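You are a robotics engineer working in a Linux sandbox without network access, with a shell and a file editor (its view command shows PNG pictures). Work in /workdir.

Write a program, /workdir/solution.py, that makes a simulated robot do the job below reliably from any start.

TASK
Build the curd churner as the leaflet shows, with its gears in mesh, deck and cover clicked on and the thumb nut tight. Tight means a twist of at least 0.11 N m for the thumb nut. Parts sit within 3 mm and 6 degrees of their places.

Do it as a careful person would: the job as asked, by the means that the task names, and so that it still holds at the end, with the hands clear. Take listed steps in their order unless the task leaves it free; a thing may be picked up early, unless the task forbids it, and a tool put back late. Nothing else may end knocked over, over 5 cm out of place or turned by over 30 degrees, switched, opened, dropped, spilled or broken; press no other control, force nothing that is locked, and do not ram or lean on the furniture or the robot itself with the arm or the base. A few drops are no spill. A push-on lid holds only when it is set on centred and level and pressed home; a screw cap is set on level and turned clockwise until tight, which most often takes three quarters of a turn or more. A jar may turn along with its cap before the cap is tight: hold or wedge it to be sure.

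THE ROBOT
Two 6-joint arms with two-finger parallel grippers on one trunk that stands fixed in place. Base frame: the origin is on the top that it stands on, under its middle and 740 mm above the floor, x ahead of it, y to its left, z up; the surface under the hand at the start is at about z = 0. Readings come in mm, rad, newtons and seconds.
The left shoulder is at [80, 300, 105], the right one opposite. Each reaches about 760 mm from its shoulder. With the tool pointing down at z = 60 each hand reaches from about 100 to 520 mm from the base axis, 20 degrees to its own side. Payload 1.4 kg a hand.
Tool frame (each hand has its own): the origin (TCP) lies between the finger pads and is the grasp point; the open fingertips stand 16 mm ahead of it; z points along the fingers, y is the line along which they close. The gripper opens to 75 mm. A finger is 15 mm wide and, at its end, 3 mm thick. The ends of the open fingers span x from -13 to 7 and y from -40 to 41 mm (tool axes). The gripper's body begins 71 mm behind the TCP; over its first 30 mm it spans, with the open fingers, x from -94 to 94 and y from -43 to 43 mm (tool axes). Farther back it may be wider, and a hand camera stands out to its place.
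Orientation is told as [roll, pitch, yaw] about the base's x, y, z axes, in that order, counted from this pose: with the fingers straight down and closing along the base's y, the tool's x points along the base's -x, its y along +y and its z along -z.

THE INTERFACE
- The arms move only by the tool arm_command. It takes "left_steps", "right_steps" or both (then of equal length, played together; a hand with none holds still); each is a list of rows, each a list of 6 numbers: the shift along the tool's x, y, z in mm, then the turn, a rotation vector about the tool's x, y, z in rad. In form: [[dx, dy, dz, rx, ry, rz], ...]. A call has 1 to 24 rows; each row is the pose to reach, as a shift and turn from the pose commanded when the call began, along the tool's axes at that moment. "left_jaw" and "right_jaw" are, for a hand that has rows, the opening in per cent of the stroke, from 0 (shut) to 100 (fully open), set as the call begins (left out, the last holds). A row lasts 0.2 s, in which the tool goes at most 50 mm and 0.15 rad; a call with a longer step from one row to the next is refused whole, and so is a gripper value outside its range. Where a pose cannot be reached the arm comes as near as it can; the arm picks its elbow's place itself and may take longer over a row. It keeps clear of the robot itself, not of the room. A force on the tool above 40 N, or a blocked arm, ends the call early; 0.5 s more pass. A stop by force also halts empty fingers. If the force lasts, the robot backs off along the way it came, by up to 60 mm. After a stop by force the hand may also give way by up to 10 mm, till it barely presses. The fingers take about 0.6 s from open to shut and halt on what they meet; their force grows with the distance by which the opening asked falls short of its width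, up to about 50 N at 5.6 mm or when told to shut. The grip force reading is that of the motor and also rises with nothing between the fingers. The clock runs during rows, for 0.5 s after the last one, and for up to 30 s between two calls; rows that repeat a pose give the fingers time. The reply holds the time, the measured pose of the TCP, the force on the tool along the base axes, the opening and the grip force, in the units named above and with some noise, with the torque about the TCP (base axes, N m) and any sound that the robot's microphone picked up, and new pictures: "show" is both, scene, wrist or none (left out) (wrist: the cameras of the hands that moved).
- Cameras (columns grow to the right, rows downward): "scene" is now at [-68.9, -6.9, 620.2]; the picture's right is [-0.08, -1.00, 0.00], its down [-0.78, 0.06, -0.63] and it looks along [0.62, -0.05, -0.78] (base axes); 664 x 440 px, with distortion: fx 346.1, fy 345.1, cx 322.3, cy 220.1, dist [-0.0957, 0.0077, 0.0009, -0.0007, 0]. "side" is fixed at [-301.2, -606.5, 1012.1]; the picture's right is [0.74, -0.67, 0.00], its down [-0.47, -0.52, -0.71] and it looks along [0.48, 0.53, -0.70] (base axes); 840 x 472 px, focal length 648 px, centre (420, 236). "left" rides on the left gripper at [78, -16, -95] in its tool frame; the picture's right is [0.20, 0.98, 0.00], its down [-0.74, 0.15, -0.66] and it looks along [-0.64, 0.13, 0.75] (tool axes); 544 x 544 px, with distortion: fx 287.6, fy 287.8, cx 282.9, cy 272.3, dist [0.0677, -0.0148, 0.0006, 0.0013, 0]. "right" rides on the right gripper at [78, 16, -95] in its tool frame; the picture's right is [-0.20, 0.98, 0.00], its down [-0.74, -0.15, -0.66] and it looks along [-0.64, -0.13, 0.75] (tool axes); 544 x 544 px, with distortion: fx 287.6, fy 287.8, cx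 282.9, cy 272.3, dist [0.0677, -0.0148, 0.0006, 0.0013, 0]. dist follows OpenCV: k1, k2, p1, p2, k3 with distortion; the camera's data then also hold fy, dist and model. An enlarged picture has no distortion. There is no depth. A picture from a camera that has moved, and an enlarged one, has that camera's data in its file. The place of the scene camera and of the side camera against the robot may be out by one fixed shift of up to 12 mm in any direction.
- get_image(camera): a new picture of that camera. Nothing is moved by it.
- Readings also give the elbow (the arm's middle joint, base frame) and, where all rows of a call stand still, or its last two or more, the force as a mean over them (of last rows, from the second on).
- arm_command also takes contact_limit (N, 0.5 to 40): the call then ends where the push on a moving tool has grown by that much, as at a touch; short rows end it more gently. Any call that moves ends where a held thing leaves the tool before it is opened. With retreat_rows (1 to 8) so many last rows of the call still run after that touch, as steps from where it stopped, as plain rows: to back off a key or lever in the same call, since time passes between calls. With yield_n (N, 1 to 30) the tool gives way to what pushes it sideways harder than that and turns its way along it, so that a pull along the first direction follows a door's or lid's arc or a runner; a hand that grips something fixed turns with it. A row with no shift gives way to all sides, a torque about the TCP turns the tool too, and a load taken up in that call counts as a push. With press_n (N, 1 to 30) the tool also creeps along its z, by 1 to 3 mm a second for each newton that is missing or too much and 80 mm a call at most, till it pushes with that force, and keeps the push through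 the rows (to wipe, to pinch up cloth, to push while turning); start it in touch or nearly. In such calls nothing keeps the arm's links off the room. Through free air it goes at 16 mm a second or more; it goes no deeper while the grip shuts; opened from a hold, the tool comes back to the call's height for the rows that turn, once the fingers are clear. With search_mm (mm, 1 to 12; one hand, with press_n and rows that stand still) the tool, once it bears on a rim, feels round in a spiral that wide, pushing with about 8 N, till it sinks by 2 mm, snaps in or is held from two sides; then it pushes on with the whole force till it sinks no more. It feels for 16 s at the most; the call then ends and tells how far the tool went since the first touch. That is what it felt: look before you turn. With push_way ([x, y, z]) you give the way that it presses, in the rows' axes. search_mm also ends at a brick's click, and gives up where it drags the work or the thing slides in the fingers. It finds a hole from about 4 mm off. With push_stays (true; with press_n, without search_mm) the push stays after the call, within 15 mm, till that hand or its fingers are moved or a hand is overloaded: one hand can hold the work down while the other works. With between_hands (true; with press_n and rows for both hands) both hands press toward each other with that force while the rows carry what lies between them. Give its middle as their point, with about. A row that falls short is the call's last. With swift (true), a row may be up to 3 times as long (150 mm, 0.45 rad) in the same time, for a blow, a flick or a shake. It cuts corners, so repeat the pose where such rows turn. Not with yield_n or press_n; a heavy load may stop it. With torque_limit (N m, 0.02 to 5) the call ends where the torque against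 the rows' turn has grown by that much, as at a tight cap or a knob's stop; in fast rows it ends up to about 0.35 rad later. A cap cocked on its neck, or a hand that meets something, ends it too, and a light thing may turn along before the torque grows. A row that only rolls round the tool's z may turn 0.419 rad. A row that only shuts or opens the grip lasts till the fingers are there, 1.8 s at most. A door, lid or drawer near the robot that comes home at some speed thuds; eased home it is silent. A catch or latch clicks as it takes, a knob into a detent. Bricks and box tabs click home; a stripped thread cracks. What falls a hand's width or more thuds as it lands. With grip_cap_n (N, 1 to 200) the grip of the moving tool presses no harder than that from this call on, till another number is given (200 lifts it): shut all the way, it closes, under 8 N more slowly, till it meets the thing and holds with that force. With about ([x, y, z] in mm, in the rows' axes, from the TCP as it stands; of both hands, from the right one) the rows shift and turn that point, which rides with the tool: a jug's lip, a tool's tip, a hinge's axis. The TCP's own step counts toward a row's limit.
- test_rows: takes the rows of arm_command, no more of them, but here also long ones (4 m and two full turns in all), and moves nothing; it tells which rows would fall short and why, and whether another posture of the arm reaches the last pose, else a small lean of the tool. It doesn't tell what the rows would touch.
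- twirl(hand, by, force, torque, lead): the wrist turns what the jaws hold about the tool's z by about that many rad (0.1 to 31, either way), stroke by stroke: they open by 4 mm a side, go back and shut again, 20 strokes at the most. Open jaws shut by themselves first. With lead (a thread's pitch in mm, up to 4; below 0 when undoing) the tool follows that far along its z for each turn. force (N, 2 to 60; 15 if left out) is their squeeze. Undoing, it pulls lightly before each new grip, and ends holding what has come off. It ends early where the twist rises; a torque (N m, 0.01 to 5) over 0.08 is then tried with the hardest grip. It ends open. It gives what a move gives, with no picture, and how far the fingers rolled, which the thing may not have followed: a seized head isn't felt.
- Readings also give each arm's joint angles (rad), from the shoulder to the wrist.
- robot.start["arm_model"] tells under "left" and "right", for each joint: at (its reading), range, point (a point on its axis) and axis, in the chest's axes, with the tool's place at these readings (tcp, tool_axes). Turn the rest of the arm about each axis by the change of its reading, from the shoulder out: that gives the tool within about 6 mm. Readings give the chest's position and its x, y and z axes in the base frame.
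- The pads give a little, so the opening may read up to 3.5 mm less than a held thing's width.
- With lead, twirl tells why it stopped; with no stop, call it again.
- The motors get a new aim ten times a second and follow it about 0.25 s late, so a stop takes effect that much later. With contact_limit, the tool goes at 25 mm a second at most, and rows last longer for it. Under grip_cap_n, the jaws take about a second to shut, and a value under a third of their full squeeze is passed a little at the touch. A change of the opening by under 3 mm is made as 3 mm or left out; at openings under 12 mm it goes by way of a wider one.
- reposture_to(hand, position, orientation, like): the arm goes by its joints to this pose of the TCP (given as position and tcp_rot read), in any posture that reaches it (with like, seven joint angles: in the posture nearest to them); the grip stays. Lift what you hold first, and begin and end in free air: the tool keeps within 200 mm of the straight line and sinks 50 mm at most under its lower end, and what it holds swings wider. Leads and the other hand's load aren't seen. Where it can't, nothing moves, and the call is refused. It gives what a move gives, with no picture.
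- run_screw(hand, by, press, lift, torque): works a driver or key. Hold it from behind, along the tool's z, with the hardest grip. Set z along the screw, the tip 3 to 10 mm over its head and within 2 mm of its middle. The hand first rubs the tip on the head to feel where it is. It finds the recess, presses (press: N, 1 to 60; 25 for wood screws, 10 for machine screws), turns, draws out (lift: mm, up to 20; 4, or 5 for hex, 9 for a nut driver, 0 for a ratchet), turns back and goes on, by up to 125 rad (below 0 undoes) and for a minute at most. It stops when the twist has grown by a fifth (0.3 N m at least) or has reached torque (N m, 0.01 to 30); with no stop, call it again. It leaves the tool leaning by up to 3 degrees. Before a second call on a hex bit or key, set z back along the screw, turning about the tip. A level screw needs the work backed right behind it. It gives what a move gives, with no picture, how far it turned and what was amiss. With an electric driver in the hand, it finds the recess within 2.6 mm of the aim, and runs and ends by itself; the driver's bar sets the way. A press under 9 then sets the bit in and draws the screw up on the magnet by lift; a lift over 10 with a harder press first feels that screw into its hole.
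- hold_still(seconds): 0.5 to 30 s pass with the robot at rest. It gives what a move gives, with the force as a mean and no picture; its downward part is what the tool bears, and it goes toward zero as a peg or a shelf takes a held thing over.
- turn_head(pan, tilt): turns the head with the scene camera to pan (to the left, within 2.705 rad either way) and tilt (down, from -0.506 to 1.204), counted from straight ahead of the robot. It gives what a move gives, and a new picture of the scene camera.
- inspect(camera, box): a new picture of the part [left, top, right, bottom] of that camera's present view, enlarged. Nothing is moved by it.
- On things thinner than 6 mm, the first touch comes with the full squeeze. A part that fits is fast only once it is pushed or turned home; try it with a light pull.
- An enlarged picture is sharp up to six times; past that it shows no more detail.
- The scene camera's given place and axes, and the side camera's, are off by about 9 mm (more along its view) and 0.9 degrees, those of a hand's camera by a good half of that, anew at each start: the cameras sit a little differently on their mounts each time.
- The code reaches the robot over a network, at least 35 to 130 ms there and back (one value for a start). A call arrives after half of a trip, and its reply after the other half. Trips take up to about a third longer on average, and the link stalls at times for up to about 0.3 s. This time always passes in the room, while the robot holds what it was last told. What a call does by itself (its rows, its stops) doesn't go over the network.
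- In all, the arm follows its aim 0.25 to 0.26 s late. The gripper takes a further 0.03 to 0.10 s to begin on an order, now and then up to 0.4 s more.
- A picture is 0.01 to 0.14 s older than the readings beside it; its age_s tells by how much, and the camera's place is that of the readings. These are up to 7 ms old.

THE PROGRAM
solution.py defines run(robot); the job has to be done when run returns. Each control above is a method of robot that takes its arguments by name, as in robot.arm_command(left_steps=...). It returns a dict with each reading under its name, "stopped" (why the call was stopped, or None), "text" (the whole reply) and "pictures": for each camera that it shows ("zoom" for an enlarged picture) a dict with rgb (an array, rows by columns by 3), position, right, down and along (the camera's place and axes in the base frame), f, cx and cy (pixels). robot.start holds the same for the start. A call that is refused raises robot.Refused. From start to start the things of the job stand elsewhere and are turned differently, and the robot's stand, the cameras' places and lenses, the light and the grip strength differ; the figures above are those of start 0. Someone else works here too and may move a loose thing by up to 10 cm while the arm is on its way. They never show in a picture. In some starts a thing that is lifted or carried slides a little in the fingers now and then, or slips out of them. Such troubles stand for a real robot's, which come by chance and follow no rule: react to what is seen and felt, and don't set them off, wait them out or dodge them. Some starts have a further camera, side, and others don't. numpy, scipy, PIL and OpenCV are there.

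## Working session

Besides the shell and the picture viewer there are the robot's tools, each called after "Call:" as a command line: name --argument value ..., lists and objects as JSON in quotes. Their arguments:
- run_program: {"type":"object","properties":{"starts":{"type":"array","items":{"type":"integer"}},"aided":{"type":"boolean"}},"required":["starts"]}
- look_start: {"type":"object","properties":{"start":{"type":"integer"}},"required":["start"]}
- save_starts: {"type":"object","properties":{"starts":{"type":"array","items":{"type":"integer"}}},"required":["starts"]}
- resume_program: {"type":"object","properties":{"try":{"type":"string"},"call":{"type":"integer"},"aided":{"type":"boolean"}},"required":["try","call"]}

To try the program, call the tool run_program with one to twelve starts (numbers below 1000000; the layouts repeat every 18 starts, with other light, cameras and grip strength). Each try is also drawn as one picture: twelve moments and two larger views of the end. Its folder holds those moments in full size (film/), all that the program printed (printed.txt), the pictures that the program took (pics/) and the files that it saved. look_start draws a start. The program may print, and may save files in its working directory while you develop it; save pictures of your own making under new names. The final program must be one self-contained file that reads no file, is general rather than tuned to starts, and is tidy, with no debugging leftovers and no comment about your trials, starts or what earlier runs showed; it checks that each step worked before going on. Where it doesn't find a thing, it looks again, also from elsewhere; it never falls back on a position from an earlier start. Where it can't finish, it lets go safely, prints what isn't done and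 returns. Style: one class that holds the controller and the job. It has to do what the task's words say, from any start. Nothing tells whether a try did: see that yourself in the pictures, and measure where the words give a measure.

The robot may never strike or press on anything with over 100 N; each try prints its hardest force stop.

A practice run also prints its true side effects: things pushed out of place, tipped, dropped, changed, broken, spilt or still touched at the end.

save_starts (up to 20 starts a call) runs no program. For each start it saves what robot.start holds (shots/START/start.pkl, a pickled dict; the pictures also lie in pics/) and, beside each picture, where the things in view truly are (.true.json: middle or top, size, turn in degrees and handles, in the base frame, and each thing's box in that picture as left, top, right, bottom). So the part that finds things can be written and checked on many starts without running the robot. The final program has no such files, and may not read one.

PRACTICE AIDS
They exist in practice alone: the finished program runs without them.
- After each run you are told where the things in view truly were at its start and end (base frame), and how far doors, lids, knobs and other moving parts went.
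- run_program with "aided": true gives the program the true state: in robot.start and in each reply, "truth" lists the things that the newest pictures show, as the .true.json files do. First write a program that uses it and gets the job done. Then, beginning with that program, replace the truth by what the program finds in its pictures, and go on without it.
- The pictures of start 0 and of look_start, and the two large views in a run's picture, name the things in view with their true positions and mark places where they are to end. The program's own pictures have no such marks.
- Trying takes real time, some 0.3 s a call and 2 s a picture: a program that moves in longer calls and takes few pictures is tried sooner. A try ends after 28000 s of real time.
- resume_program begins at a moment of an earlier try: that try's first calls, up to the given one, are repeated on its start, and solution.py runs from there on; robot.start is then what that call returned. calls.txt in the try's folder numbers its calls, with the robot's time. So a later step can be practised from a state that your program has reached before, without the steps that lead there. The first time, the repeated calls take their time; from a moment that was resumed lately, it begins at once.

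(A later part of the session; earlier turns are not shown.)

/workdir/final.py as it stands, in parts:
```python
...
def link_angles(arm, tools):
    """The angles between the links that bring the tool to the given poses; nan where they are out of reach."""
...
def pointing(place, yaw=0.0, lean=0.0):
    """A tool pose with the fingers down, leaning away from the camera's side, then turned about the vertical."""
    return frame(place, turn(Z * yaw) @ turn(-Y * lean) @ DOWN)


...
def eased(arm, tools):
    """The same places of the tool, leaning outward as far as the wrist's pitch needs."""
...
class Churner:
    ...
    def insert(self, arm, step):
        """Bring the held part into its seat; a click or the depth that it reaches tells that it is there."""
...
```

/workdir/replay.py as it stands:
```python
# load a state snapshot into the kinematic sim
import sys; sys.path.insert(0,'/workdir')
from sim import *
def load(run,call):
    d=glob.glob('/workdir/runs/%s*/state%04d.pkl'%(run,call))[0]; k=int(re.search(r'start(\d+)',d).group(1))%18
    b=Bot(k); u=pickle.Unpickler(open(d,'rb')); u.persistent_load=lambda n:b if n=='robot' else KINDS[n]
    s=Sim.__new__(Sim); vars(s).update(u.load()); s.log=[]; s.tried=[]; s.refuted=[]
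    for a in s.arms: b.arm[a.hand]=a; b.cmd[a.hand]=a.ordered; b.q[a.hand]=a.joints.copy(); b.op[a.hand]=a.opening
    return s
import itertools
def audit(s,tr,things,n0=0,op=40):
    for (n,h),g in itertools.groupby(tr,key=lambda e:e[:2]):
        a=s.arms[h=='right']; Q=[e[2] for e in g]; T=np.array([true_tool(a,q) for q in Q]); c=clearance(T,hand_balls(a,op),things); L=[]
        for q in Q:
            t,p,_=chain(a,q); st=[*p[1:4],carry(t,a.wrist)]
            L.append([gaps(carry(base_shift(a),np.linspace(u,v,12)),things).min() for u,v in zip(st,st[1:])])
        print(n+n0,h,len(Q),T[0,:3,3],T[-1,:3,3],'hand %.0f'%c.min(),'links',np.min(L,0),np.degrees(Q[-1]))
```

Call:
run_program --starts '[108,110,111,112,113,116,117,118,121,122,123,125]'

```text
start 108: the program ran to its end; ended at 933 s after 577 calls; force stops 0; side effects: none; picture: runs/050_start108/film.png
truly, at the start (base frame, mm): churner beater middle [257.0, 190.0, 51.0], turned 103.0 degrees; small gear middle [216.0, -131.0, 14.0], turned -146.0 degrees; churner beater middle [276.0, 260.0, 51.0], turned 71.0 degrees; small gear middle [210.0, -4.0, 9.0], turned -151.0 degrees; big gear middle [308.0, -275.0, 32.0], turned -134.0 degrees; churner crank middle [295.0, 344.0, 24.0], turned 93.0 degrees; gear deck middle [464.0, 263.0, 43.0], turned 75.0 degrees; gear cover middle [378.0, -132.0, 18.0], turned -174.0 degrees; thumb nut middle [423.0, -295.0, 17.0], turned -177.0 degrees; churner jar middle [345.0, 40.0, 44.0], turned -90.0 degrees; churner work board middle [375.0, 40.0, 12.0], turned -90.0 degrees; purple stock tumbler middle [680.0, -425.0, 45.0], turned 90.0 degrees; blue stock tumbler middle [585.0, 575.0, 45.0], turned 90.0 degrees; churner leaflet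 middle [652.0, -38.0, 133.0], turned -90.0 degrees; red stock tumbler middle [675.0, -510.0, 45.0], turned 90.0 degrees; yellow stock tumbler middle [685.0, 505.0, 45.0], turned 90.0 degrees
truly, at the end (base frame, mm): churner beater middle [364.0, 58.0, 58.0], turned 47.0 degrees; small gear middle [328.0, 57.0, 92.0], turned 13.0 degrees; churner beater middle [328.0, 57.0, 58.0], turned 14.0 degrees; small gear middle [364.0, 58.0, 92.0], turned -134.0 degrees; big gear middle [347.0, 24.0, 106.0], turned -86.0 degrees; churner crank middle [348.0, -1.0, 131.0], turned -88.0 degrees; gear deck middle [346.0, 38.0, 107.0], turned -89.0 degrees; gear cover middle [346.0, 38.0, 108.0], turned -89.0 degrees; thumb nut middle [347.0, 24.0, 137.0], turned -130.0 degrees
The churner is built and its thumb nut is tight.

start 110: the program ran to its end; ended at 1102 s after 639 calls; force stops 0; side effects: none; picture: runs/050_start110/film.png
truly, at the start (base frame, mm): churner beater middle [148.0, 363.0, 12.0], turned 119.0 degrees; small gear middle [236.0, -207.0, 18.0], turned 30.0 degrees; churner beater middle [232.0, 435.0, 51.0], turned 140.0 degrees; small gear middle [299.0, -261.0, 18.0], turned -144.0 degrees; big gear middle [208.0, -58.0, 28.0], turned 45.0 degrees; churner crank middle [233.0, 142.0, 24.0], turned 45.0 degrees; gear deck middle [458.0, 258.0, 43.0], turned -111.0 degrees; gear cover middle [475.0, -2.0, 18.0], turned -104.0 degrees; thumb nut middle [362.0, -170.0, 17.0], turned 178.0 degrees; churner jar middle [345.0, 90.0, 44.0], turned -90.0 degrees; churner work board middle [375.0, 90.0, 12.0], turned -90.0 degrees; purple stock tumbler middle [680.0, -375.0, 45.0], turned 90.0 degrees; churner leaflet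 middle [648.0, 90.0, 133.0], turned -90.0 degrees; red stock tumbler middle [675.0, -460.0, 45.0], turned 90.0 degrees; blue stock tumbler middle [585.0, 625.0, 45.0], turned 90.0 degrees; yellow stock tumbler middle [685.0, 555.0, 45.0], turned 90.0 degrees
truly, at the end (base frame, mm): churner beater middle [327.0, 105.0, 58.0], turned -52.0 degrees; small gear middle [363.0, 104.0, 92.0], turned 105.0 degrees; churner beater middle [363.0, 104.0, 58.0], turned 14.0 degrees; small gear middle [327.0, 105.0, 92.0], turned -141.0 degrees; big gear middle [344.0, 70.0, 106.0], turned 146.0 degrees; churner crank middle [343.0, 45.0, 131.0], turned -92.0 degrees; gear deck middle [344.0, 84.0, 107.0], turned -92.0 degrees; gear cover middle [344.0, 84.0, 108.0], turned -92.0 degrees; thumb nut middle [344.0, 70.0, 137.0], turned -166.0 degrees
The churner is built and its thumb nut is tight.

start 111: the program ran to its end; ended at 1040 s after 645 calls; force stops 0; side effects: none; picture: runs/050_start111/film.png
truly, at the start (base frame, mm): churner beater middle [150.0, 149.0, 12.0], turned 54.0 degrees; small gear middle [229.0, -276.0, 18.0], turned -115.0 degrees; churner beater middle [149.0, 239.0, 16.0], turned -93.0 degrees; small gear middle [261.0, -53.0, 18.0], turned -94.0 degrees; big gear middle [231.0, -201.0, 32.0], turned -161.0 degrees; churner crank middle [301.0, 244.0, 24.0], turned 177.0 degrees; gear deck middle [472.0, 98.0, 43.0], turned 12.0 degrees; gear cover middle [431.0, -210.0, 18.0], turned -80.0 degrees; thumb nut middle [357.0, -319.0, 17.0], turned 26.0 degrees; churner jar middle [345.0, -10.0, 44.0], turned -90.0 degrees; blue stock tumbler middle [585.0, 525.0, 45.0], turned 90.0 degrees; churner work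 board middle [375.0, -10.0, 12.0], turned -90.0 degrees; yellow stock tumbler middle [685.0, 455.0, 45.0], turned 90.0 degrees; purple stock tumbler middle [680.0, -475.0, 45.0], turned 90.0 degrees; green stock tumbler middle [670.0, 540.0, 45.0], turned 90.0 degrees; churner leaflet middle [648.0, -10.0, 133.0], turned -90.0 degrees
truly, at the end (base frame, mm): churner beater middle [364.0, 6.0, 58.0], turned 61.0 degrees; small gear middle [364.0, 6.0, 92.0], turned -29.0 degrees; churner beater middle [328.0, 6.0, 58.0], turned 25.0 degrees; small gear middle [328.0, 6.0, 92.0], turned -64.0 degrees; big gear middle [346.0, -28.0, 106.0], turned -150.0 degrees; churner crank middle [346.0, -53.0, 131.0], turned -89.0 degrees; gear deck middle [346.0, -14.0, 107.0], turned -89.0 degrees; gear cover middle [346.0, -14.0, 108.0], turned -90.0 degrees; thumb nut middle [346.0, -28.0, 137.0], turned 74.0 degrees
The churner is built and its thumb nut is tight.

start 112: the program ran to its end; ended at 1019 s after 584 calls; force stops 0; side effects: none; picture: runs/050_start112/film.png
truly, at the start (base frame, mm): churner beater middle [96.0, 84.0, 12.0], turned 81.0 degrees; small gear middle [221.0, 172.0, 18.0], turned -143.0 degrees; churner beater middle [252.0, 488.0, 12.0], turned 179.0 degrees; small gear middle [147.0, -177.0, 9.0], turned -175.0 degrees; big gear middle [177.0, 9.0, 32.0], turned 12.0 degrees; churner crank middle [209.0, 363.0, 24.0], turned 178.0 degrees; gear deck middle [376.0, 252.0, 43.0], turned 73.0 degrees; gear cover middle [410.0, -93.0, 18.0], turned -72.0 degrees; thumb nut middle [383.0, -213.0, 17.0], turned -151.0 degrees; purple stock tumbler middle [630.0, -425.0, 45.0], turned 90.0 degrees; churner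 work board middle [325.0, 40.0, 12.0], turned -90.0 degrees; churner jar middle [295.0, 40.0, 44.0], turned -90.0 degrees; churner leaflet middle [597.0, 67.0, 133.0], turned -91.0 degrees; blue stock tumbler middle [535.0, 575.0, 45.0], turned 90.0 degrees; red stock tumbler middle [625.0, -510.0, 45.0], turned 90.0 degrees; yellow stock tumbler middle [635.0, 505.0, 45.0], turned 90.0 degrees
truly, at the end (base frame, mm): churner beater middle [278.0, 54.0, 58.0], turned 103.0 degrees; small gear middle [314.0, 55.0, 92.0], turned -133.0 degrees; churner beater middle [314.0, 54.0, 58.0], turned -43.0 degrees; small gear middle [279.0, 55.0, 92.0], turned -167.0 degrees; big gear middle [297.0, 20.0, 106.0], turned 34.0 degrees; churner crank middle [298.0, -5.0, 131.0], turned -88.0 degrees; gear deck middle [296.0, 34.0, 107.0], turned -90.0 degrees; gear cover middle [296.0, 34.0, 108.0], turned -90.0 degrees; thumb nut middle [296.0, 20.0, 137.0], turned -121.0 degrees
The churner is built and its thumb nut is tight.

start 113: the program ran to its end; ended at 1108 s after 638 calls; force stops 0; side effects: none; picture: runs/050_start113/film.png
truly, at the start (base frame, mm): churner beater middle [242.0, 272.0, 51.0], turned -122.0 degrees; small gear middle [234.0, -253.0, 18.0], turned -54.0 degrees; churner beater middle [248.0, 94.0, 51.0], turned 28.0 degrees; small gear middle [297.0, -354.0, 18.0], turned -119.0 degrees; big gear middle [200.0, -33.0, 27.0], turned 124.0 degrees; churner crank middle [200.0, 189.0, 15.0], turned -109.0 degrees; gear deck middle [472.0, -57.0, 43.0], turned 107.0 degrees; gear cover middle [403.0, -214.0, 18.0], turned 86.0 degrees; thumb nut middle [487.0, -250.0, 17.0], turned 171.0 degrees; churner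 jar middle [345.0, -10.0, 44.0], turned -90.0 degrees; blue stock tumbler middle [585.0, 525.0, 45.0], turned 90.0 degrees; churner work board middle [375.0, -10.0, 12.0], turned -90.0 degrees; yellow stock tumbler middle [685.0, 455.0, 45.0], turned 90.0 degrees; purple stock tumbler middle [680.0, -475.0, 45.0], turned 90.0 degrees; green stock tumbler middle [670.0, 540.0, 45.0], turned 90.0 degrees; churner leaflet middle [650.0, -3.0, 133.0], turned -90.0 degrees
truly, at the end (base frame, mm): churner beater middle [331.0, 7.0, 58.0], turned 162.0 degrees; small gear middle [331.0, 7.0, 92.0], turned 71.0 degrees; churner beater middle [366.0, 6.0, 58.0], turned -13.0 degrees; small gear middle [366.0, 6.0, 92.0], turned -104.0 degrees; big gear middle [348.0, -27.0, 106.0], turned 33.0 degrees; churner crank middle [348.0, -53.0, 131.0], turned -90.0 degrees; gear deck middle [348.0, -14.0, 107.0], turned -90.0 degrees; gear cover middle [348.0, -14.0, 108.0], turned -91.0 degrees; thumb nut middle [348.0, -28.0, 137.0], turned -156.0 degrees
Trying again: the deck is not where it was.
Trying again: no grip on the cover settles.
The churner is built and its thumb nut is tight.

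start 116: the program ran to its end; ended at 993 s after 579 calls; force stops 0; side effects: none; picture: runs/050_start116/film.png
truly, at the start (base frame, mm): churner beater middle [261.0, 103.0, 51.0], turned 46.0 degrees; small gear middle [235.0, 188.0, 18.0], turned 163.0 degrees; churner beater middle [239.0, 394.0, 51.0], turned 47.0 degrees; small gear middle [231.0, 35.0, 18.0], turned -132.0 degrees; big gear middle [244.0, -200.0, 32.0], turned 36.0 degrees; churner crank middle [210.0, 278.0, 21.0], turned -19.0 degrees; gear deck middle [342.0, 272.0, 43.0], turned 69.0 degrees; gear cover middle [374.0, -134.0, 18.0], turned -29.0 degrees; thumb nut middle [469.0, -247.0, 17.0], turned -50.0 degrees; churner jar middle [345.0, 90.0, 44.0], turned -90.0 degrees; churner work board middle [375.0, 90.0, 12.0], turned -90.0 degrees; purple stock tumbler middle [680.0, -375.0, 45.0], turned 90.0 degrees; churner leaflet middle [648.0, 90.0, 133.0], turned -90.0 degrees; red stock tumbler middle [675.0, -460.0, 45.0], turned 90.0 degrees; blue stock tumbler middle [585.0, 625.0, 45.0], turned 90.0 degrees; yellow stock tumbler middle [685.0, 555.0, 45.0], turned 90.0 degrees
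truly, at the end (base frame, mm): churner beater middle [328.0, 108.0, 58.0], turned 170.0 degrees; small gear middle [328.0, 108.0, 92.0], turned 176.0 degrees; churner beater middle [364.0, 105.0, 58.0], turned 25.0 degrees; small gear middle [364.0, 105.0, 92.0], turned 31.0 degrees; big gear middle [343.0, 72.0, 106.0], turned 32.0 degrees; churner crank middle [321.0, 60.0, 131.0], turned -150.0 degrees; gear deck middle [344.0, 86.0, 107.0], turned -94.0 degrees; gear cover middle [344.0, 86.0, 108.0], turned -95.0 degrees; thumb nut middle [343.0, 72.0, 137.0], turned -46.0 degrees
Trying again: the thumb nut is not where it was.
The churner is built and its thumb nut is tight.

start 117: the program ran to its end; ended at 985 s after 634 calls; force stops 0; side effects: none; picture: runs/050_start117/film.png
truly, at the start (base frame, mm): churner beater middle [256.0, 30.0, 51.0], turned -143.0 degrees; small gear middle [250.0, 223.0, 18.0], turned 24.0 degrees; churner beater middle [257.0, 421.0, 51.0], turned 118.0 degrees; small gear middle [205.0, -135.0, 9.0], turned -95.0 degrees; big gear middle [229.0, -243.0, 32.0], turned -56.0 degrees; churner crank middle [189.0, 155.0, 15.0], turned 20.0 degrees; gear deck middle [413.0, 277.0, 43.0], turned -54.0 degrees; gear cover middle [454.0, -126.0, 18.0], turned -140.0 degrees; thumb nut middle [413.0, -305.0, 13.0], turned 25.0 degrees; churner jar middle [345.0, 90.0, 44.0], turned -90.0 degrees; churner work board middle [375.0, 90.0, 12.0], turned -90.0 degrees; purple stock tumbler middle [680.0, -375.0, 45.0], turned 90.0 degrees; churner leaflet middle [652.0, 115.0, 133.0], turned -90.0 degrees; red stock tumbler middle [675.0, -460.0, 45.0], turned 90.0 degrees; blue stock tumbler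 middle [585.0, 625.0, 45.0], turned 90.0 degrees; yellow stock tumbler middle [685.0, 555.0, 45.0], turned 90.0 degrees
truly, at the end (base frame, mm): churner beater middle [328.0, 107.0, 58.0], turned -169.0 degrees; small gear middle [364.0, 106.0, 92.0], turned -16.0 degrees; churner beater middle [363.0, 106.0, 58.0], turned -15.0 degrees; small gear middle [328.0, 107.0, 92.0], turned -81.0 degrees; big gear middle [345.0, 73.0, 106.0], turned 33.0 degrees; churner crank middle [346.0, 48.0, 131.0], turned -89.0 degrees; gear deck middle [345.0, 87.0, 107.0], turned -91.0 degrees; gear cover middle [345.0, 87.0, 108.0], turned -91.0 degrees; thumb nut middle [345.0, 73.0, 137.0], turned -132.0 degrees
The churner is built and its thumb nut is tight.

start 118: the program ran to its end; ended at 1031 s after 640 calls; force stops 0; side effects: none; picture: runs/050_start118/film.png
truly, at the start (base frame, mm): churner beater middle [147.0, 222.0, 12.0], turned 117.0 degrees; small gear middle [301.0, 194.0, 18.0], turned -40.0 degrees; churner beater middle [208.0, 373.0, 42.0], turned 9.0 degrees; small gear middle [236.0, 88.0, 18.0], turned -115.0 degrees; big gear middle [210.0, -171.0, 29.0], turned -150.0 degrees; churner crank middle [310.0, 377.0, 24.0], turned 32.0 degrees; gear deck middle [433.0, 282.0, 43.0], turned 39.0 degrees; gear cover middle [355.0, -63.0, 18.0], turned -70.0 degrees; thumb nut middle [362.0, -255.0, 17.0], turned 160.0 degrees; churner jar middle [345.0, 90.0, 44.0], turned -90.0 degrees; churner work board middle [375.0, 90.0, 12.0], turned -90.0 degrees; purple stock tumbler middle [680.0, -375.0, 45.0], turned 90.0 degrees; churner leaflet middle [645.0, 114.0, 133.0], turned -91.0 degrees; red stock tumbler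 middle [675.0, -460.0, 45.0], turned 90.0 degrees; blue stock tumbler middle [585.0, 625.0, 45.0], turned 90.0 degrees; yellow stock tumbler middle [685.0, 555.0, 45.0], turned 90.0 degrees
truly, at the end (base frame, mm): churner beater middle [327.0, 106.0, 58.0], turned 161.0 degrees; small gear middle [327.0, 106.0, 92.0], turned -21.0 degrees; churner beater middle [363.0, 105.0, 58.0], turned -44.0 degrees; small gear middle [363.0, 105.0, 92.0], turned -136.0 degrees; big gear middle [344.0, 72.0, 106.0], turned -34.0 degrees; churner crank middle [343.0, 46.0, 131.0], turned -92.0 degrees; gear deck middle [344.0, 86.0, 107.0], turned -91.0 degrees; gear cover middle [344.0, 86.0, 108.0], turned -91.0 degrees; thumb nut middle [344.0, 72.0, 137.0], turned -172.0 degrees
The churner is built and its thumb nut is tight.

start 121: the program ran to its end; ended at 928 s after 561 calls; force stops 0; side effects: none; picture: runs/050_start121/film.png
truly, at the start (base frame, mm): churner beater middle [290.0, 353.0, 51.0], turned -20.0 degrees; small gear middle [215.0, -191.0, 14.0], turned -141.0 degrees; churner beater middle [234.0, -115.0, 51.0], turned 57.0 degrees; small gear middle [247.0, -369.0, 18.0], turned -138.0 degrees; big gear middle [242.0, -29.0, 32.0], turned 111.0 degrees; churner crank middle [232.0, 247.0, 24.0], turned -82.0 degrees; gear deck middle [390.0, 150.0, 43.0], turned 28.0 degrees; gear cover middle [436.0, -151.0, 18.0], turned -80.0 degrees; thumb nut middle [452.0, -280.0, 17.0], turned -108.0 degrees; churner jar middle [345.0, -10.0, 44.0], turned -90.0 degrees; blue stock tumbler middle [585.0, 525.0, 45.0], turned 90.0 degrees; churner work board middle [375.0, -10.0, 12.0], turned -90.0 degrees; yellow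 stock tumbler middle [685.0, 455.0, 45.0], turned 90.0 degrees; purple stock tumbler middle [680.0, -475.0, 45.0], turned 90.0 degrees; churner leaflet middle [639.0, -11.0, 133.0], turned -90.0 degrees; green stock tumbler middle [670.0, 540.0, 45.0], turned 90.0 degrees
truly, at the end (base frame, mm): churner beater middle [357.0, 4.0, 58.0], turned -103.0 degrees; small gear middle [322.0, 3.0, 92.0], turned -82.0 degrees; churner beater middle [322.0, 3.0, 58.0], turned 102.0 degrees; small gear middle [357.0, 4.0, 92.0], turned -107.0 degrees; big gear middle [340.0, -31.0, 106.0], turned 150.0 degrees; churner crank middle [340.0, -56.0, 131.0], turned -90.0 degrees; gear deck middle [340.0, -17.0, 107.0], turned -89.0 degrees; gear cover middle [340.0, -17.0, 108.0], turned -89.0 degrees; thumb nut middle [340.0, -31.0, 137.0], turned -62.0 degrees
The churner is built and its thumb nut is tight.

start 122: the program ran to its end; ended at 566 s after 327 calls; force stops 0; side effects: ch pinion1 is still touched; picture: runs/050_start122/film.png
truly, at the start (base frame, mm): churner beater middle [147.0, 356.0, 12.0], turned -114.0 degrees; small gear middle [218.0, 66.0, 14.0], turned 19.0 degrees; churner beater middle [229.0, 215.0, 51.0], turned 51.0 degrees; small gear middle [316.0, -157.0, 18.0], turned -123.0 degrees; big gear middle [243.0, -200.0, 32.0], turned -170.0 degrees; churner crank middle [274.0, 433.0, 24.0], turned -124.0 degrees; gear deck middle [395.0, 219.0, 43.0], turned -78.0 degrees; gear cover middle [473.0, 40.0, 18.0], turned 98.0 degrees; thumb nut middle [472.0, -175.0, 17.0], turned -58.0 degrees; churner jar middle [345.0, 90.0, 44.0], turned -90.0 degrees; churner work board middle [375.0, 90.0, 12.0],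 turned -90.0 degrees; purple stock tumbler middle [680.0, -375.0, 45.0], turned 90.0 degrees; churner leaflet middle [648.0, 90.0, 133.0], turned -90.0 degrees; red stock tumbler middle [675.0, -460.0, 45.0], turned 90.0 degrees; blue stock tumbler middle [585.0, 625.0, 45.0], turned 90.0 degrees; yellow stock tumbler middle [685.0, 555.0, 45.0], turned 90.0 degrees
truly, at the end (base frame, mm): churner beater middle [327.0, 110.0, 58.0], turned -108.0 degrees; small gear middle [362.0, 110.0, 92.0], turned 167.0 degrees; churner beater middle [363.0, 110.0, 58.0], turned -13.0 degrees; small gear middle [320.0, -163.0, 171.0], turned -124.0 degrees; big gear middle [243.0, -200.0, 32.0], turned -170.0 degrees; churner crank middle [274.0, 433.0, 24.0], turned -124.0 degrees; gear deck middle [345.0, 90.0, 107.0], turned -90.0 degrees; gear cover middle [473.0, 40.0, 18.0], turned 98.0 degrees; thumb nut middle [472.0, -175.0, 17.0], turned -58.0 degrees; churner jar middle [345.0, 90.0, 44.0], turned -90.0 degrees; churner work board middle [375.0, 90.0, 12.0], turned -90.0 degrees; churner leaflet middle [648.0, 90.0, 133.0], turned -90.0 degrees; purple stock tumbler middle [680.0, -375.0, 45.0], turned 90.0 degrees
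Trying again: cannot convert float NaN to integer.
solution.py:831: RuntimeWarning: invalid value encountered in cast
  for corners in np.round(project(view, points)).astype(np.int32)[thing.shape.faces[ahead]]:
Trying again: there is no clear way for the right hand.
Trying again: the left hand cannot reach its goal.
Trying again: the left hand cannot reach its goal.
Trying again: the left hand cannot reach its goal.
Trying again: the left hand cannot reach its goal.
Trying again: the left hand cannot reach its goal.
Trying again: the left hand cannot reach its goal.
Trying again: the left hand cannot reach its goal.
Giving up: the small gear could not be fitted. Not done: small gear, big gear, cover, crank, thumb nut, tightening the nut.
The left hand stays where it is: the left hand cannot reach its goal.

start 123: the program ran to its end; ended at 1106 s after 637 calls; force stops 0; side effects: none; picture: runs/050_start123/film.png
truly, at the start (base frame, mm): churner beater middle [236.0, 192.0, 51.0], turned 50.0 degrees; small gear middle [302.0, -290.0, 18.0], turned 177.0 degrees; churner beater middle [164.0, 328.0, 16.0], turned 83.0 degrees; small gear middle [197.0, -78.0, 9.0], turned -130.0 degrees; big gear middle [261.0, -349.0, 32.0], turned 176.0 degrees; churner crank middle [321.0, 357.0, 24.0], turned -140.0 degrees; gear deck middle [372.0, 154.0, 43.0], turned -79.0 degrees; gear cover middle [481.0, -29.0, 18.0], turned -83.0 degrees; thumb nut middle [447.0, -356.0, 17.0], turned 0.0 degrees; churner jar middle [345.0, -10.0, 44.0], turned -90.0 degrees; blue stock tumbler middle [585.0, 525.0, 45.0], turned 90.0 degrees; churner work board middle [375.0, -10.0, 12.0], turned -90.0 degrees; yellow stock tumbler middle [685.0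, 455.0, 45.0], turned 90.0 degrees; purple stock tumbler middle [680.0, -475.0, 45.0], turned 90.0 degrees; green stock tumbler middle [670.0, 540.0, 45.0], turned 90.0 degrees; churner leaflet middle [648.0, -10.0, 133.0], turned -90.0 degrees
truly, at the end (base frame, mm): churner beater middle [361.0, 6.0, 58.0], turned 78.0 degrees; small gear middle [325.0, 5.0, 92.0], turned -78.0 degrees; churner beater middle [325.0, 5.0, 58.0], turned -166.0 degrees; small gear middle [361.0, 6.0, 92.0], turned -104.0 degrees; big gear middle [344.0, -29.0, 106.0], turned -86.0 degrees; churner crank middle [345.0, -54.0, 131.0], turned -88.0 degrees; gear deck middle [344.0, -15.0, 107.0], turned -89.0 degrees; gear cover middle [344.0, -15.0, 108.0], turned -88.0 degrees; thumb nut middle [344.0, -29.0, 137.0], turned 64.0 degrees
Trying again: the small gear is not where it was.
The churner is built and its thumb nut is tight.

start 125: the program ran to its end; ended at 951 s after 576 calls; force stops 0; side effects: none; picture: runs/050_start125/film.png
truly, at the start (base frame, mm): churner beater middle [258.0, 289.0, 51.0], turned -93.0 degrees; small gear middle [161.0, -37.0, 9.0], turned 167.0 degrees; churner beater middle [154.0, 55.0, 42.0], turned 55.0 degrees; small gear middle [247.0, 126.0, 18.0], turned -4.0 degrees; big gear middle [212.0, -200.0, 32.0], turned -178.0 degrees; churner crank middle [154.0, 275.0, 15.0], turned -79.0 degrees; gear deck middle [355.0, 237.0, 43.0], turned 113.0 degrees; gear cover middle [364.0, -150.0, 18.0], turned 88.0 degrees; thumb nut middle [353.0, -302.0, 17.0], turned 92.0 degrees; purple stock tumbler middle [630.0, -425.0, 45.0], turned 90.0 degrees; churner work board middle [325.0, 40.0, 12.0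], turned -90.0 degrees; churner jar middle [295.0, 40.0, 44.0], turned -90.0 degrees; blue stock tumbler middle [535.0, 575.0, 45.0], turned 90.0 degrees; churner leaflet middle [598.0, 40.0, 133.0], turned -90.0 degrees; red stock tumbler middle [625.0, -510.0, 45.0], turned 90.0 degrees; yellow stock tumbler middle [635.0, 505.0, 45.0], turned 90.0 degrees
truly, at the end (base frame, mm): churner beater middle [281.0, 56.0, 58.0], turned -169.0 degrees; small gear middle [317.0, 54.0, 92.0], turned 135.0 degrees; churner beater middle [317.0, 54.0, 58.0], turned 44.0 degrees; small gear middle [281.0, 56.0, 92.0], turned 10.0 degrees; big gear middle [297.0, 21.0, 106.0], turned -150.0 degrees; churner crank middle [297.0, -5.0, 131.0], turned -91.0 degrees; gear deck middle [298.0, 35.0, 107.0], turned -93.0 degrees; gear cover middle [298.0, 35.0, 108.0], turned -93.0 degrees; thumb nut middle [297.0, 21.0, 137.0], turned 138.0 degrees
The churner is built and its thumb nut is tight.
```

```bash
cd /workdir; cp solution.py final_050.py; tail -n 48 runs/050_start122/calls.txt | cut -c1-170 | head -40; cat runs/050_start122/printed.txt | head -5
```

```text
280 498.9 s arm_command
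281 499.9 s arm_command
282 500.9 s arm_command
283 502.7 s arm_command
284 504.1 s arm_command
285 505.9 s arm_command
286 507.1 s arm_command
287 508.5 s arm_command
288 510.1 s arm_command
289 510.2 s inspect
290 510.4 s inspect
291 510.5 s inspect
292 511.6 s inspect
293 511.8 s inspect
294 511.9 s inspect
295 518.5 s arm_command
296 523.1 s arm_command
297 524.9 s arm_command
298 528.5 s arm_command
299 531.7 s arm_command
300 531.8 s inspect
301 531.9 s inspect
302 533.7 s arm_command
303 535.1 s arm_command
304 535.2 s inspect
305 535.3 s inspect
306 537.1 s arm_command
307 538.7 s arm_command
308 540.1 s arm_command
309 540.2 s inspect
310 544.0 s arm_command
311 545.5 s arm_command
312 545.6 s inspect
313 545.7 s inspect
314 545.8 s inspect
315 545.9 s inspect
316 546.0 s inspect
317 546.0 s inspect
318 546.1 s inspect
319 546.2 s inspect
Trying again: cannot convert float NaN to integer.
solution.py:831: RuntimeWarning: invalid value encountered in cast
  for corners in np.round(project(view, points)).astype(np.int32)[thing.shape.faces[ahead]]:
Trying again: there is no clear way for the right hand.
Trying again: the left hand cannot reach its goal.
```

View /workdir/runs/050_start122/film.png

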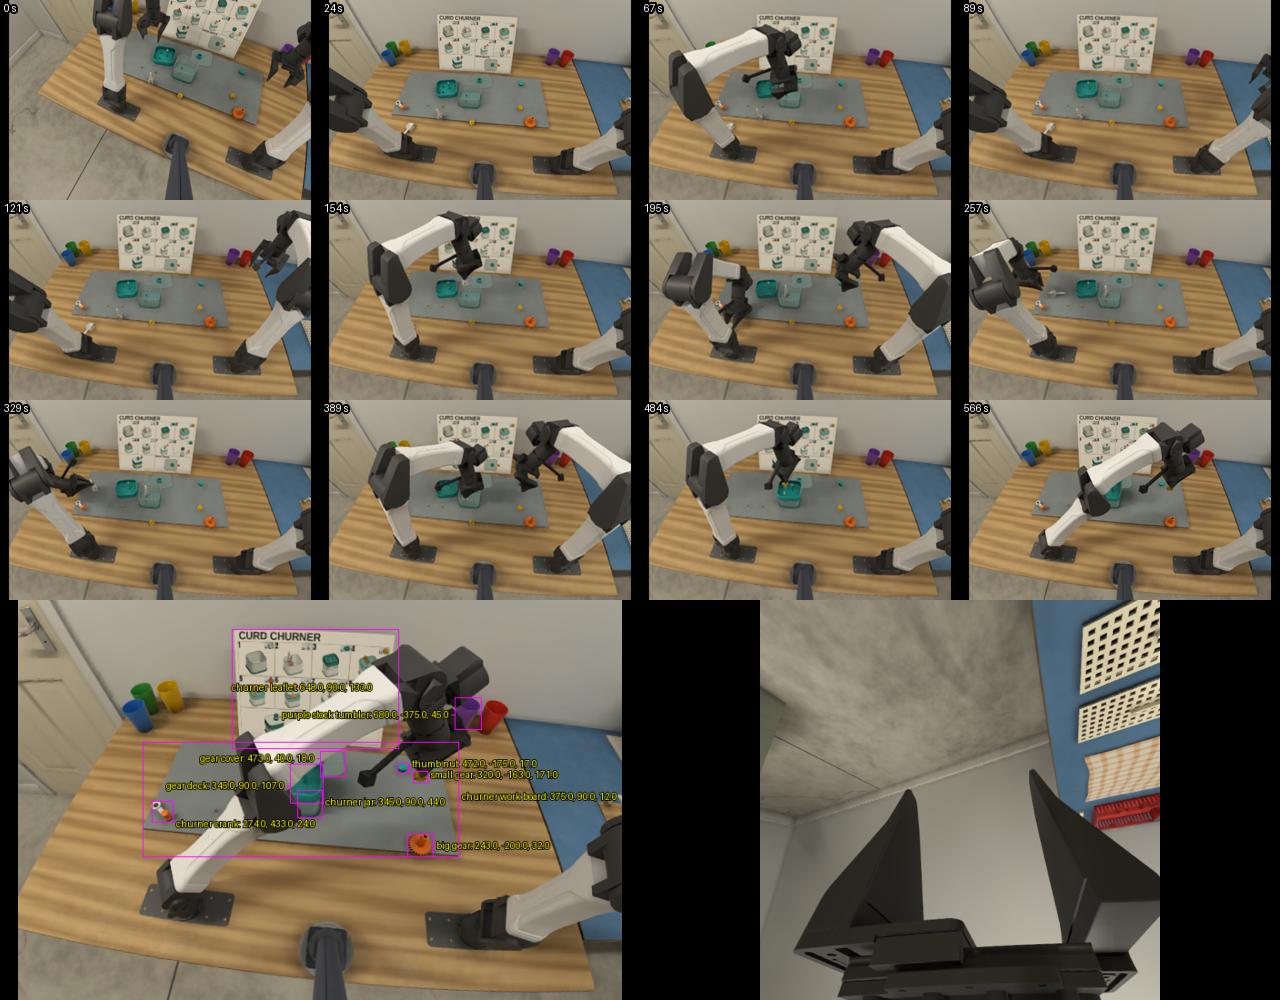

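```bash
cd /workdir && cat sim.py | head -60; python - <<'E'
import sys; sys.path.insert(0,'/workdir')
from replay import *
s=load('046_start91',41); a=s.arms[0]
np.set_printoptions(precision=2)
print(a.limits,a.zeros,a.signs,a.lengths,a.shoulder)
for z in (25,100,170,220):
    print(z,[np.round(link_angles(a,eased(a,pointing([80+r,300,z],0,.3)))[2],2) for r in (400,450,480,500,520,540,560)])
E
```

```text
# logic test: exact kinematics with dead band, vision stubbed
import sys,time,pickle,re
from harness import *
from fake import lay
LAY=pickle.load(open('/workdir/lay.pkl','rb'))
BY={v.name:v for v in KINDS.values() if hasattr(v,'name')}
class Ref(Exception): pass
class Bot:
    Refused=Ref
    def __init__(s,k):
        s.start=pickle.load(open(lay(k)+'/start.pkl','rb')); s.t=0; s.n=0; s.extra=''; s.stop=None; s.tq=0.1
        s.arm={h:new_arm(s.start,h) for h in('left','right')}; s.cmd={h:read_pose(s.start,h) for h in s.arm}
        s.q={h:joints_for(s.arm[h],s.cmd[h]) for h in s.arm}; s.op={h:75 for h in s.arm}; s.width=0; s.trace=lambda h,q:None
    def reply(s):
        r=dict(t=s.t,text=s.extra,stopped=s.stop); s.extra=''; s.stop=None; s.n+=1
        for h,a in s.arm.items():
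            T=chain(a,s.q[h])[0]; r[h+'_position']=T[:3,3]; r[h+'_tcp_rot']=Rotation.from_matrix(T[:3,:3]@DOWN).as_euler('xyz'); r[h+'_opening']=s.op[h]; r[h+'_wrist_torque']=[0,0,s.tq]
        return r
    def go(s,h,T):
        q=joints_for(s.arm[h],T); assert np.isfinite(q).all(); q=s.q[h]+wrapped(q-s.q[h]); s.q[h]=np.clip(s.q[h],q-STICTION,q+STICTION); s.trace(h,s.q[h])
    def reposture_to(s,hand,position,orientation):
        s.cmd[hand]=frame(position,Rotation.from_euler('xyz',orientation).as_matrix()@DOWN); s.go(hand,s.cmd[hand]); s.t+=1; return s.reply()
    def arm_command(s,**k):
        for h in s.arm:
            if h+'_steps' in k:
                rows=np.array(k[h+'_steps']); assert 1<=len(rows)<=24; last=np.eye(4); m=3 if k.get('swift') else 1
                if h+'_jaw' in k: s.op[h]=k[h+'_jaw']*.75 or s.width-1.5
                for r in rows:
                    P=frame(r[:3],turn(r[3:])); d=offset(P,last); last=P
                    if np.linalg.norm(d[:3])>50*m or np.linalg.norm(d[3:])>.15*m: raise Ref('long row')
                    s.go(h,s.cmd[h]@P)
                s.cmd[h]=s.cmd[h]@last; s.t+=.2*len(rows)+.6
        return s.reply()
class Sim(Churner):
    verbose=False
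    def note(s,*a):
        if a[0] in('STEP','SETDOWN','TROUBLE') or s.verbose: s.log.append('t%.0f '%s.robot.t+' '.join(fmt(x) for x in a))
    def snap(s): pass
    def quota(s,step): pass
    def show(s,*a): pass
    def setup(s,k,things=None):
        s.log=[]; B,L=LAY[k]; s.board=body(BOARD,B); s.pegs=[body(PEG,B@frame((*p,0))) for p in PEGS]
        s.place_jar(L[0][1]); s.loose=[body(BY[n],p) for n,p in L[1:]]
        for arm in s.arms:
            s.reposture(arm,joints_for(arm,pointing([-20,600*arm.side,230],1.83*arm.side,0.45)))
        s.phase=''; s.worst={}
    def look(s,arms,thing,parts=(),reach=8): s.robot.t+=2.5
    def check_grip(s,arm): s.robot.t+=1
    def check_seat(s,arm,step): s.robot.t+=5; return 0
    def take_stock(s,step=None):
        for t in s.loose:
            if .1<tilt_of(t.pose)<=np.radians(t.kind.drop)+.02 and not any(t is a.held for a in s.arms) and t is s.dropped: t.pose=levelled(t.pose,BOARD_TOP)
        for arm in s.arms: s.park(arm)
        s.robot.t+=10
    dropped=None
    def set_down(s,arm): s.dropped=arm.held; Churner.set_down(s,arm)
    def plan(s,*a,**k):
        t=time.time(); p=Churner.plan(s,*a,**k); s.robot.width=p.width; s.cpu+=time.time()-t; return p
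    cpu=0
    def press(s,arm,force,point): s.robot.extra='heard: snap'*(force>10); s.drive(arm,[joints_for(arm,arm.ordered)]*10)
[[-2.58 -1.54  0.03 -1.54  0.03 -2.06]
 [ 3.02  2.06  3.05  1.54  3.11  2.06]] [-0.    1.57  0.24  1.33  1.57 -0.  ] [-1.  1.  1.  1.  1. -1.] [264.06 252.29  73.98] [ 20. 105.]
25 [np.float64(1.34), np.float64(1.01), np.float64(0.76), np.float64(0.53), np.float64(nan), np.float64(nan), np.float64(nan)]
100 [np.float64(1.1), np.float64(0.72), np.float64(0.32), np.float64(0.28), np.float64(0.24), np.float64(0.21), np.float64(0.16)]
170 [np.float64(0.73), np.float64(0.4), np.float64(0.16), np.float64(0.15), np.float64(0.16), np.float64(0.17), np.float64(0.18)]
220 [np.float64(0.75), np.float64(0.37), np.float64(0.2), np.float64(0.24), np.float64(0.29), np.float64(nan), np.float64(nan)]
```

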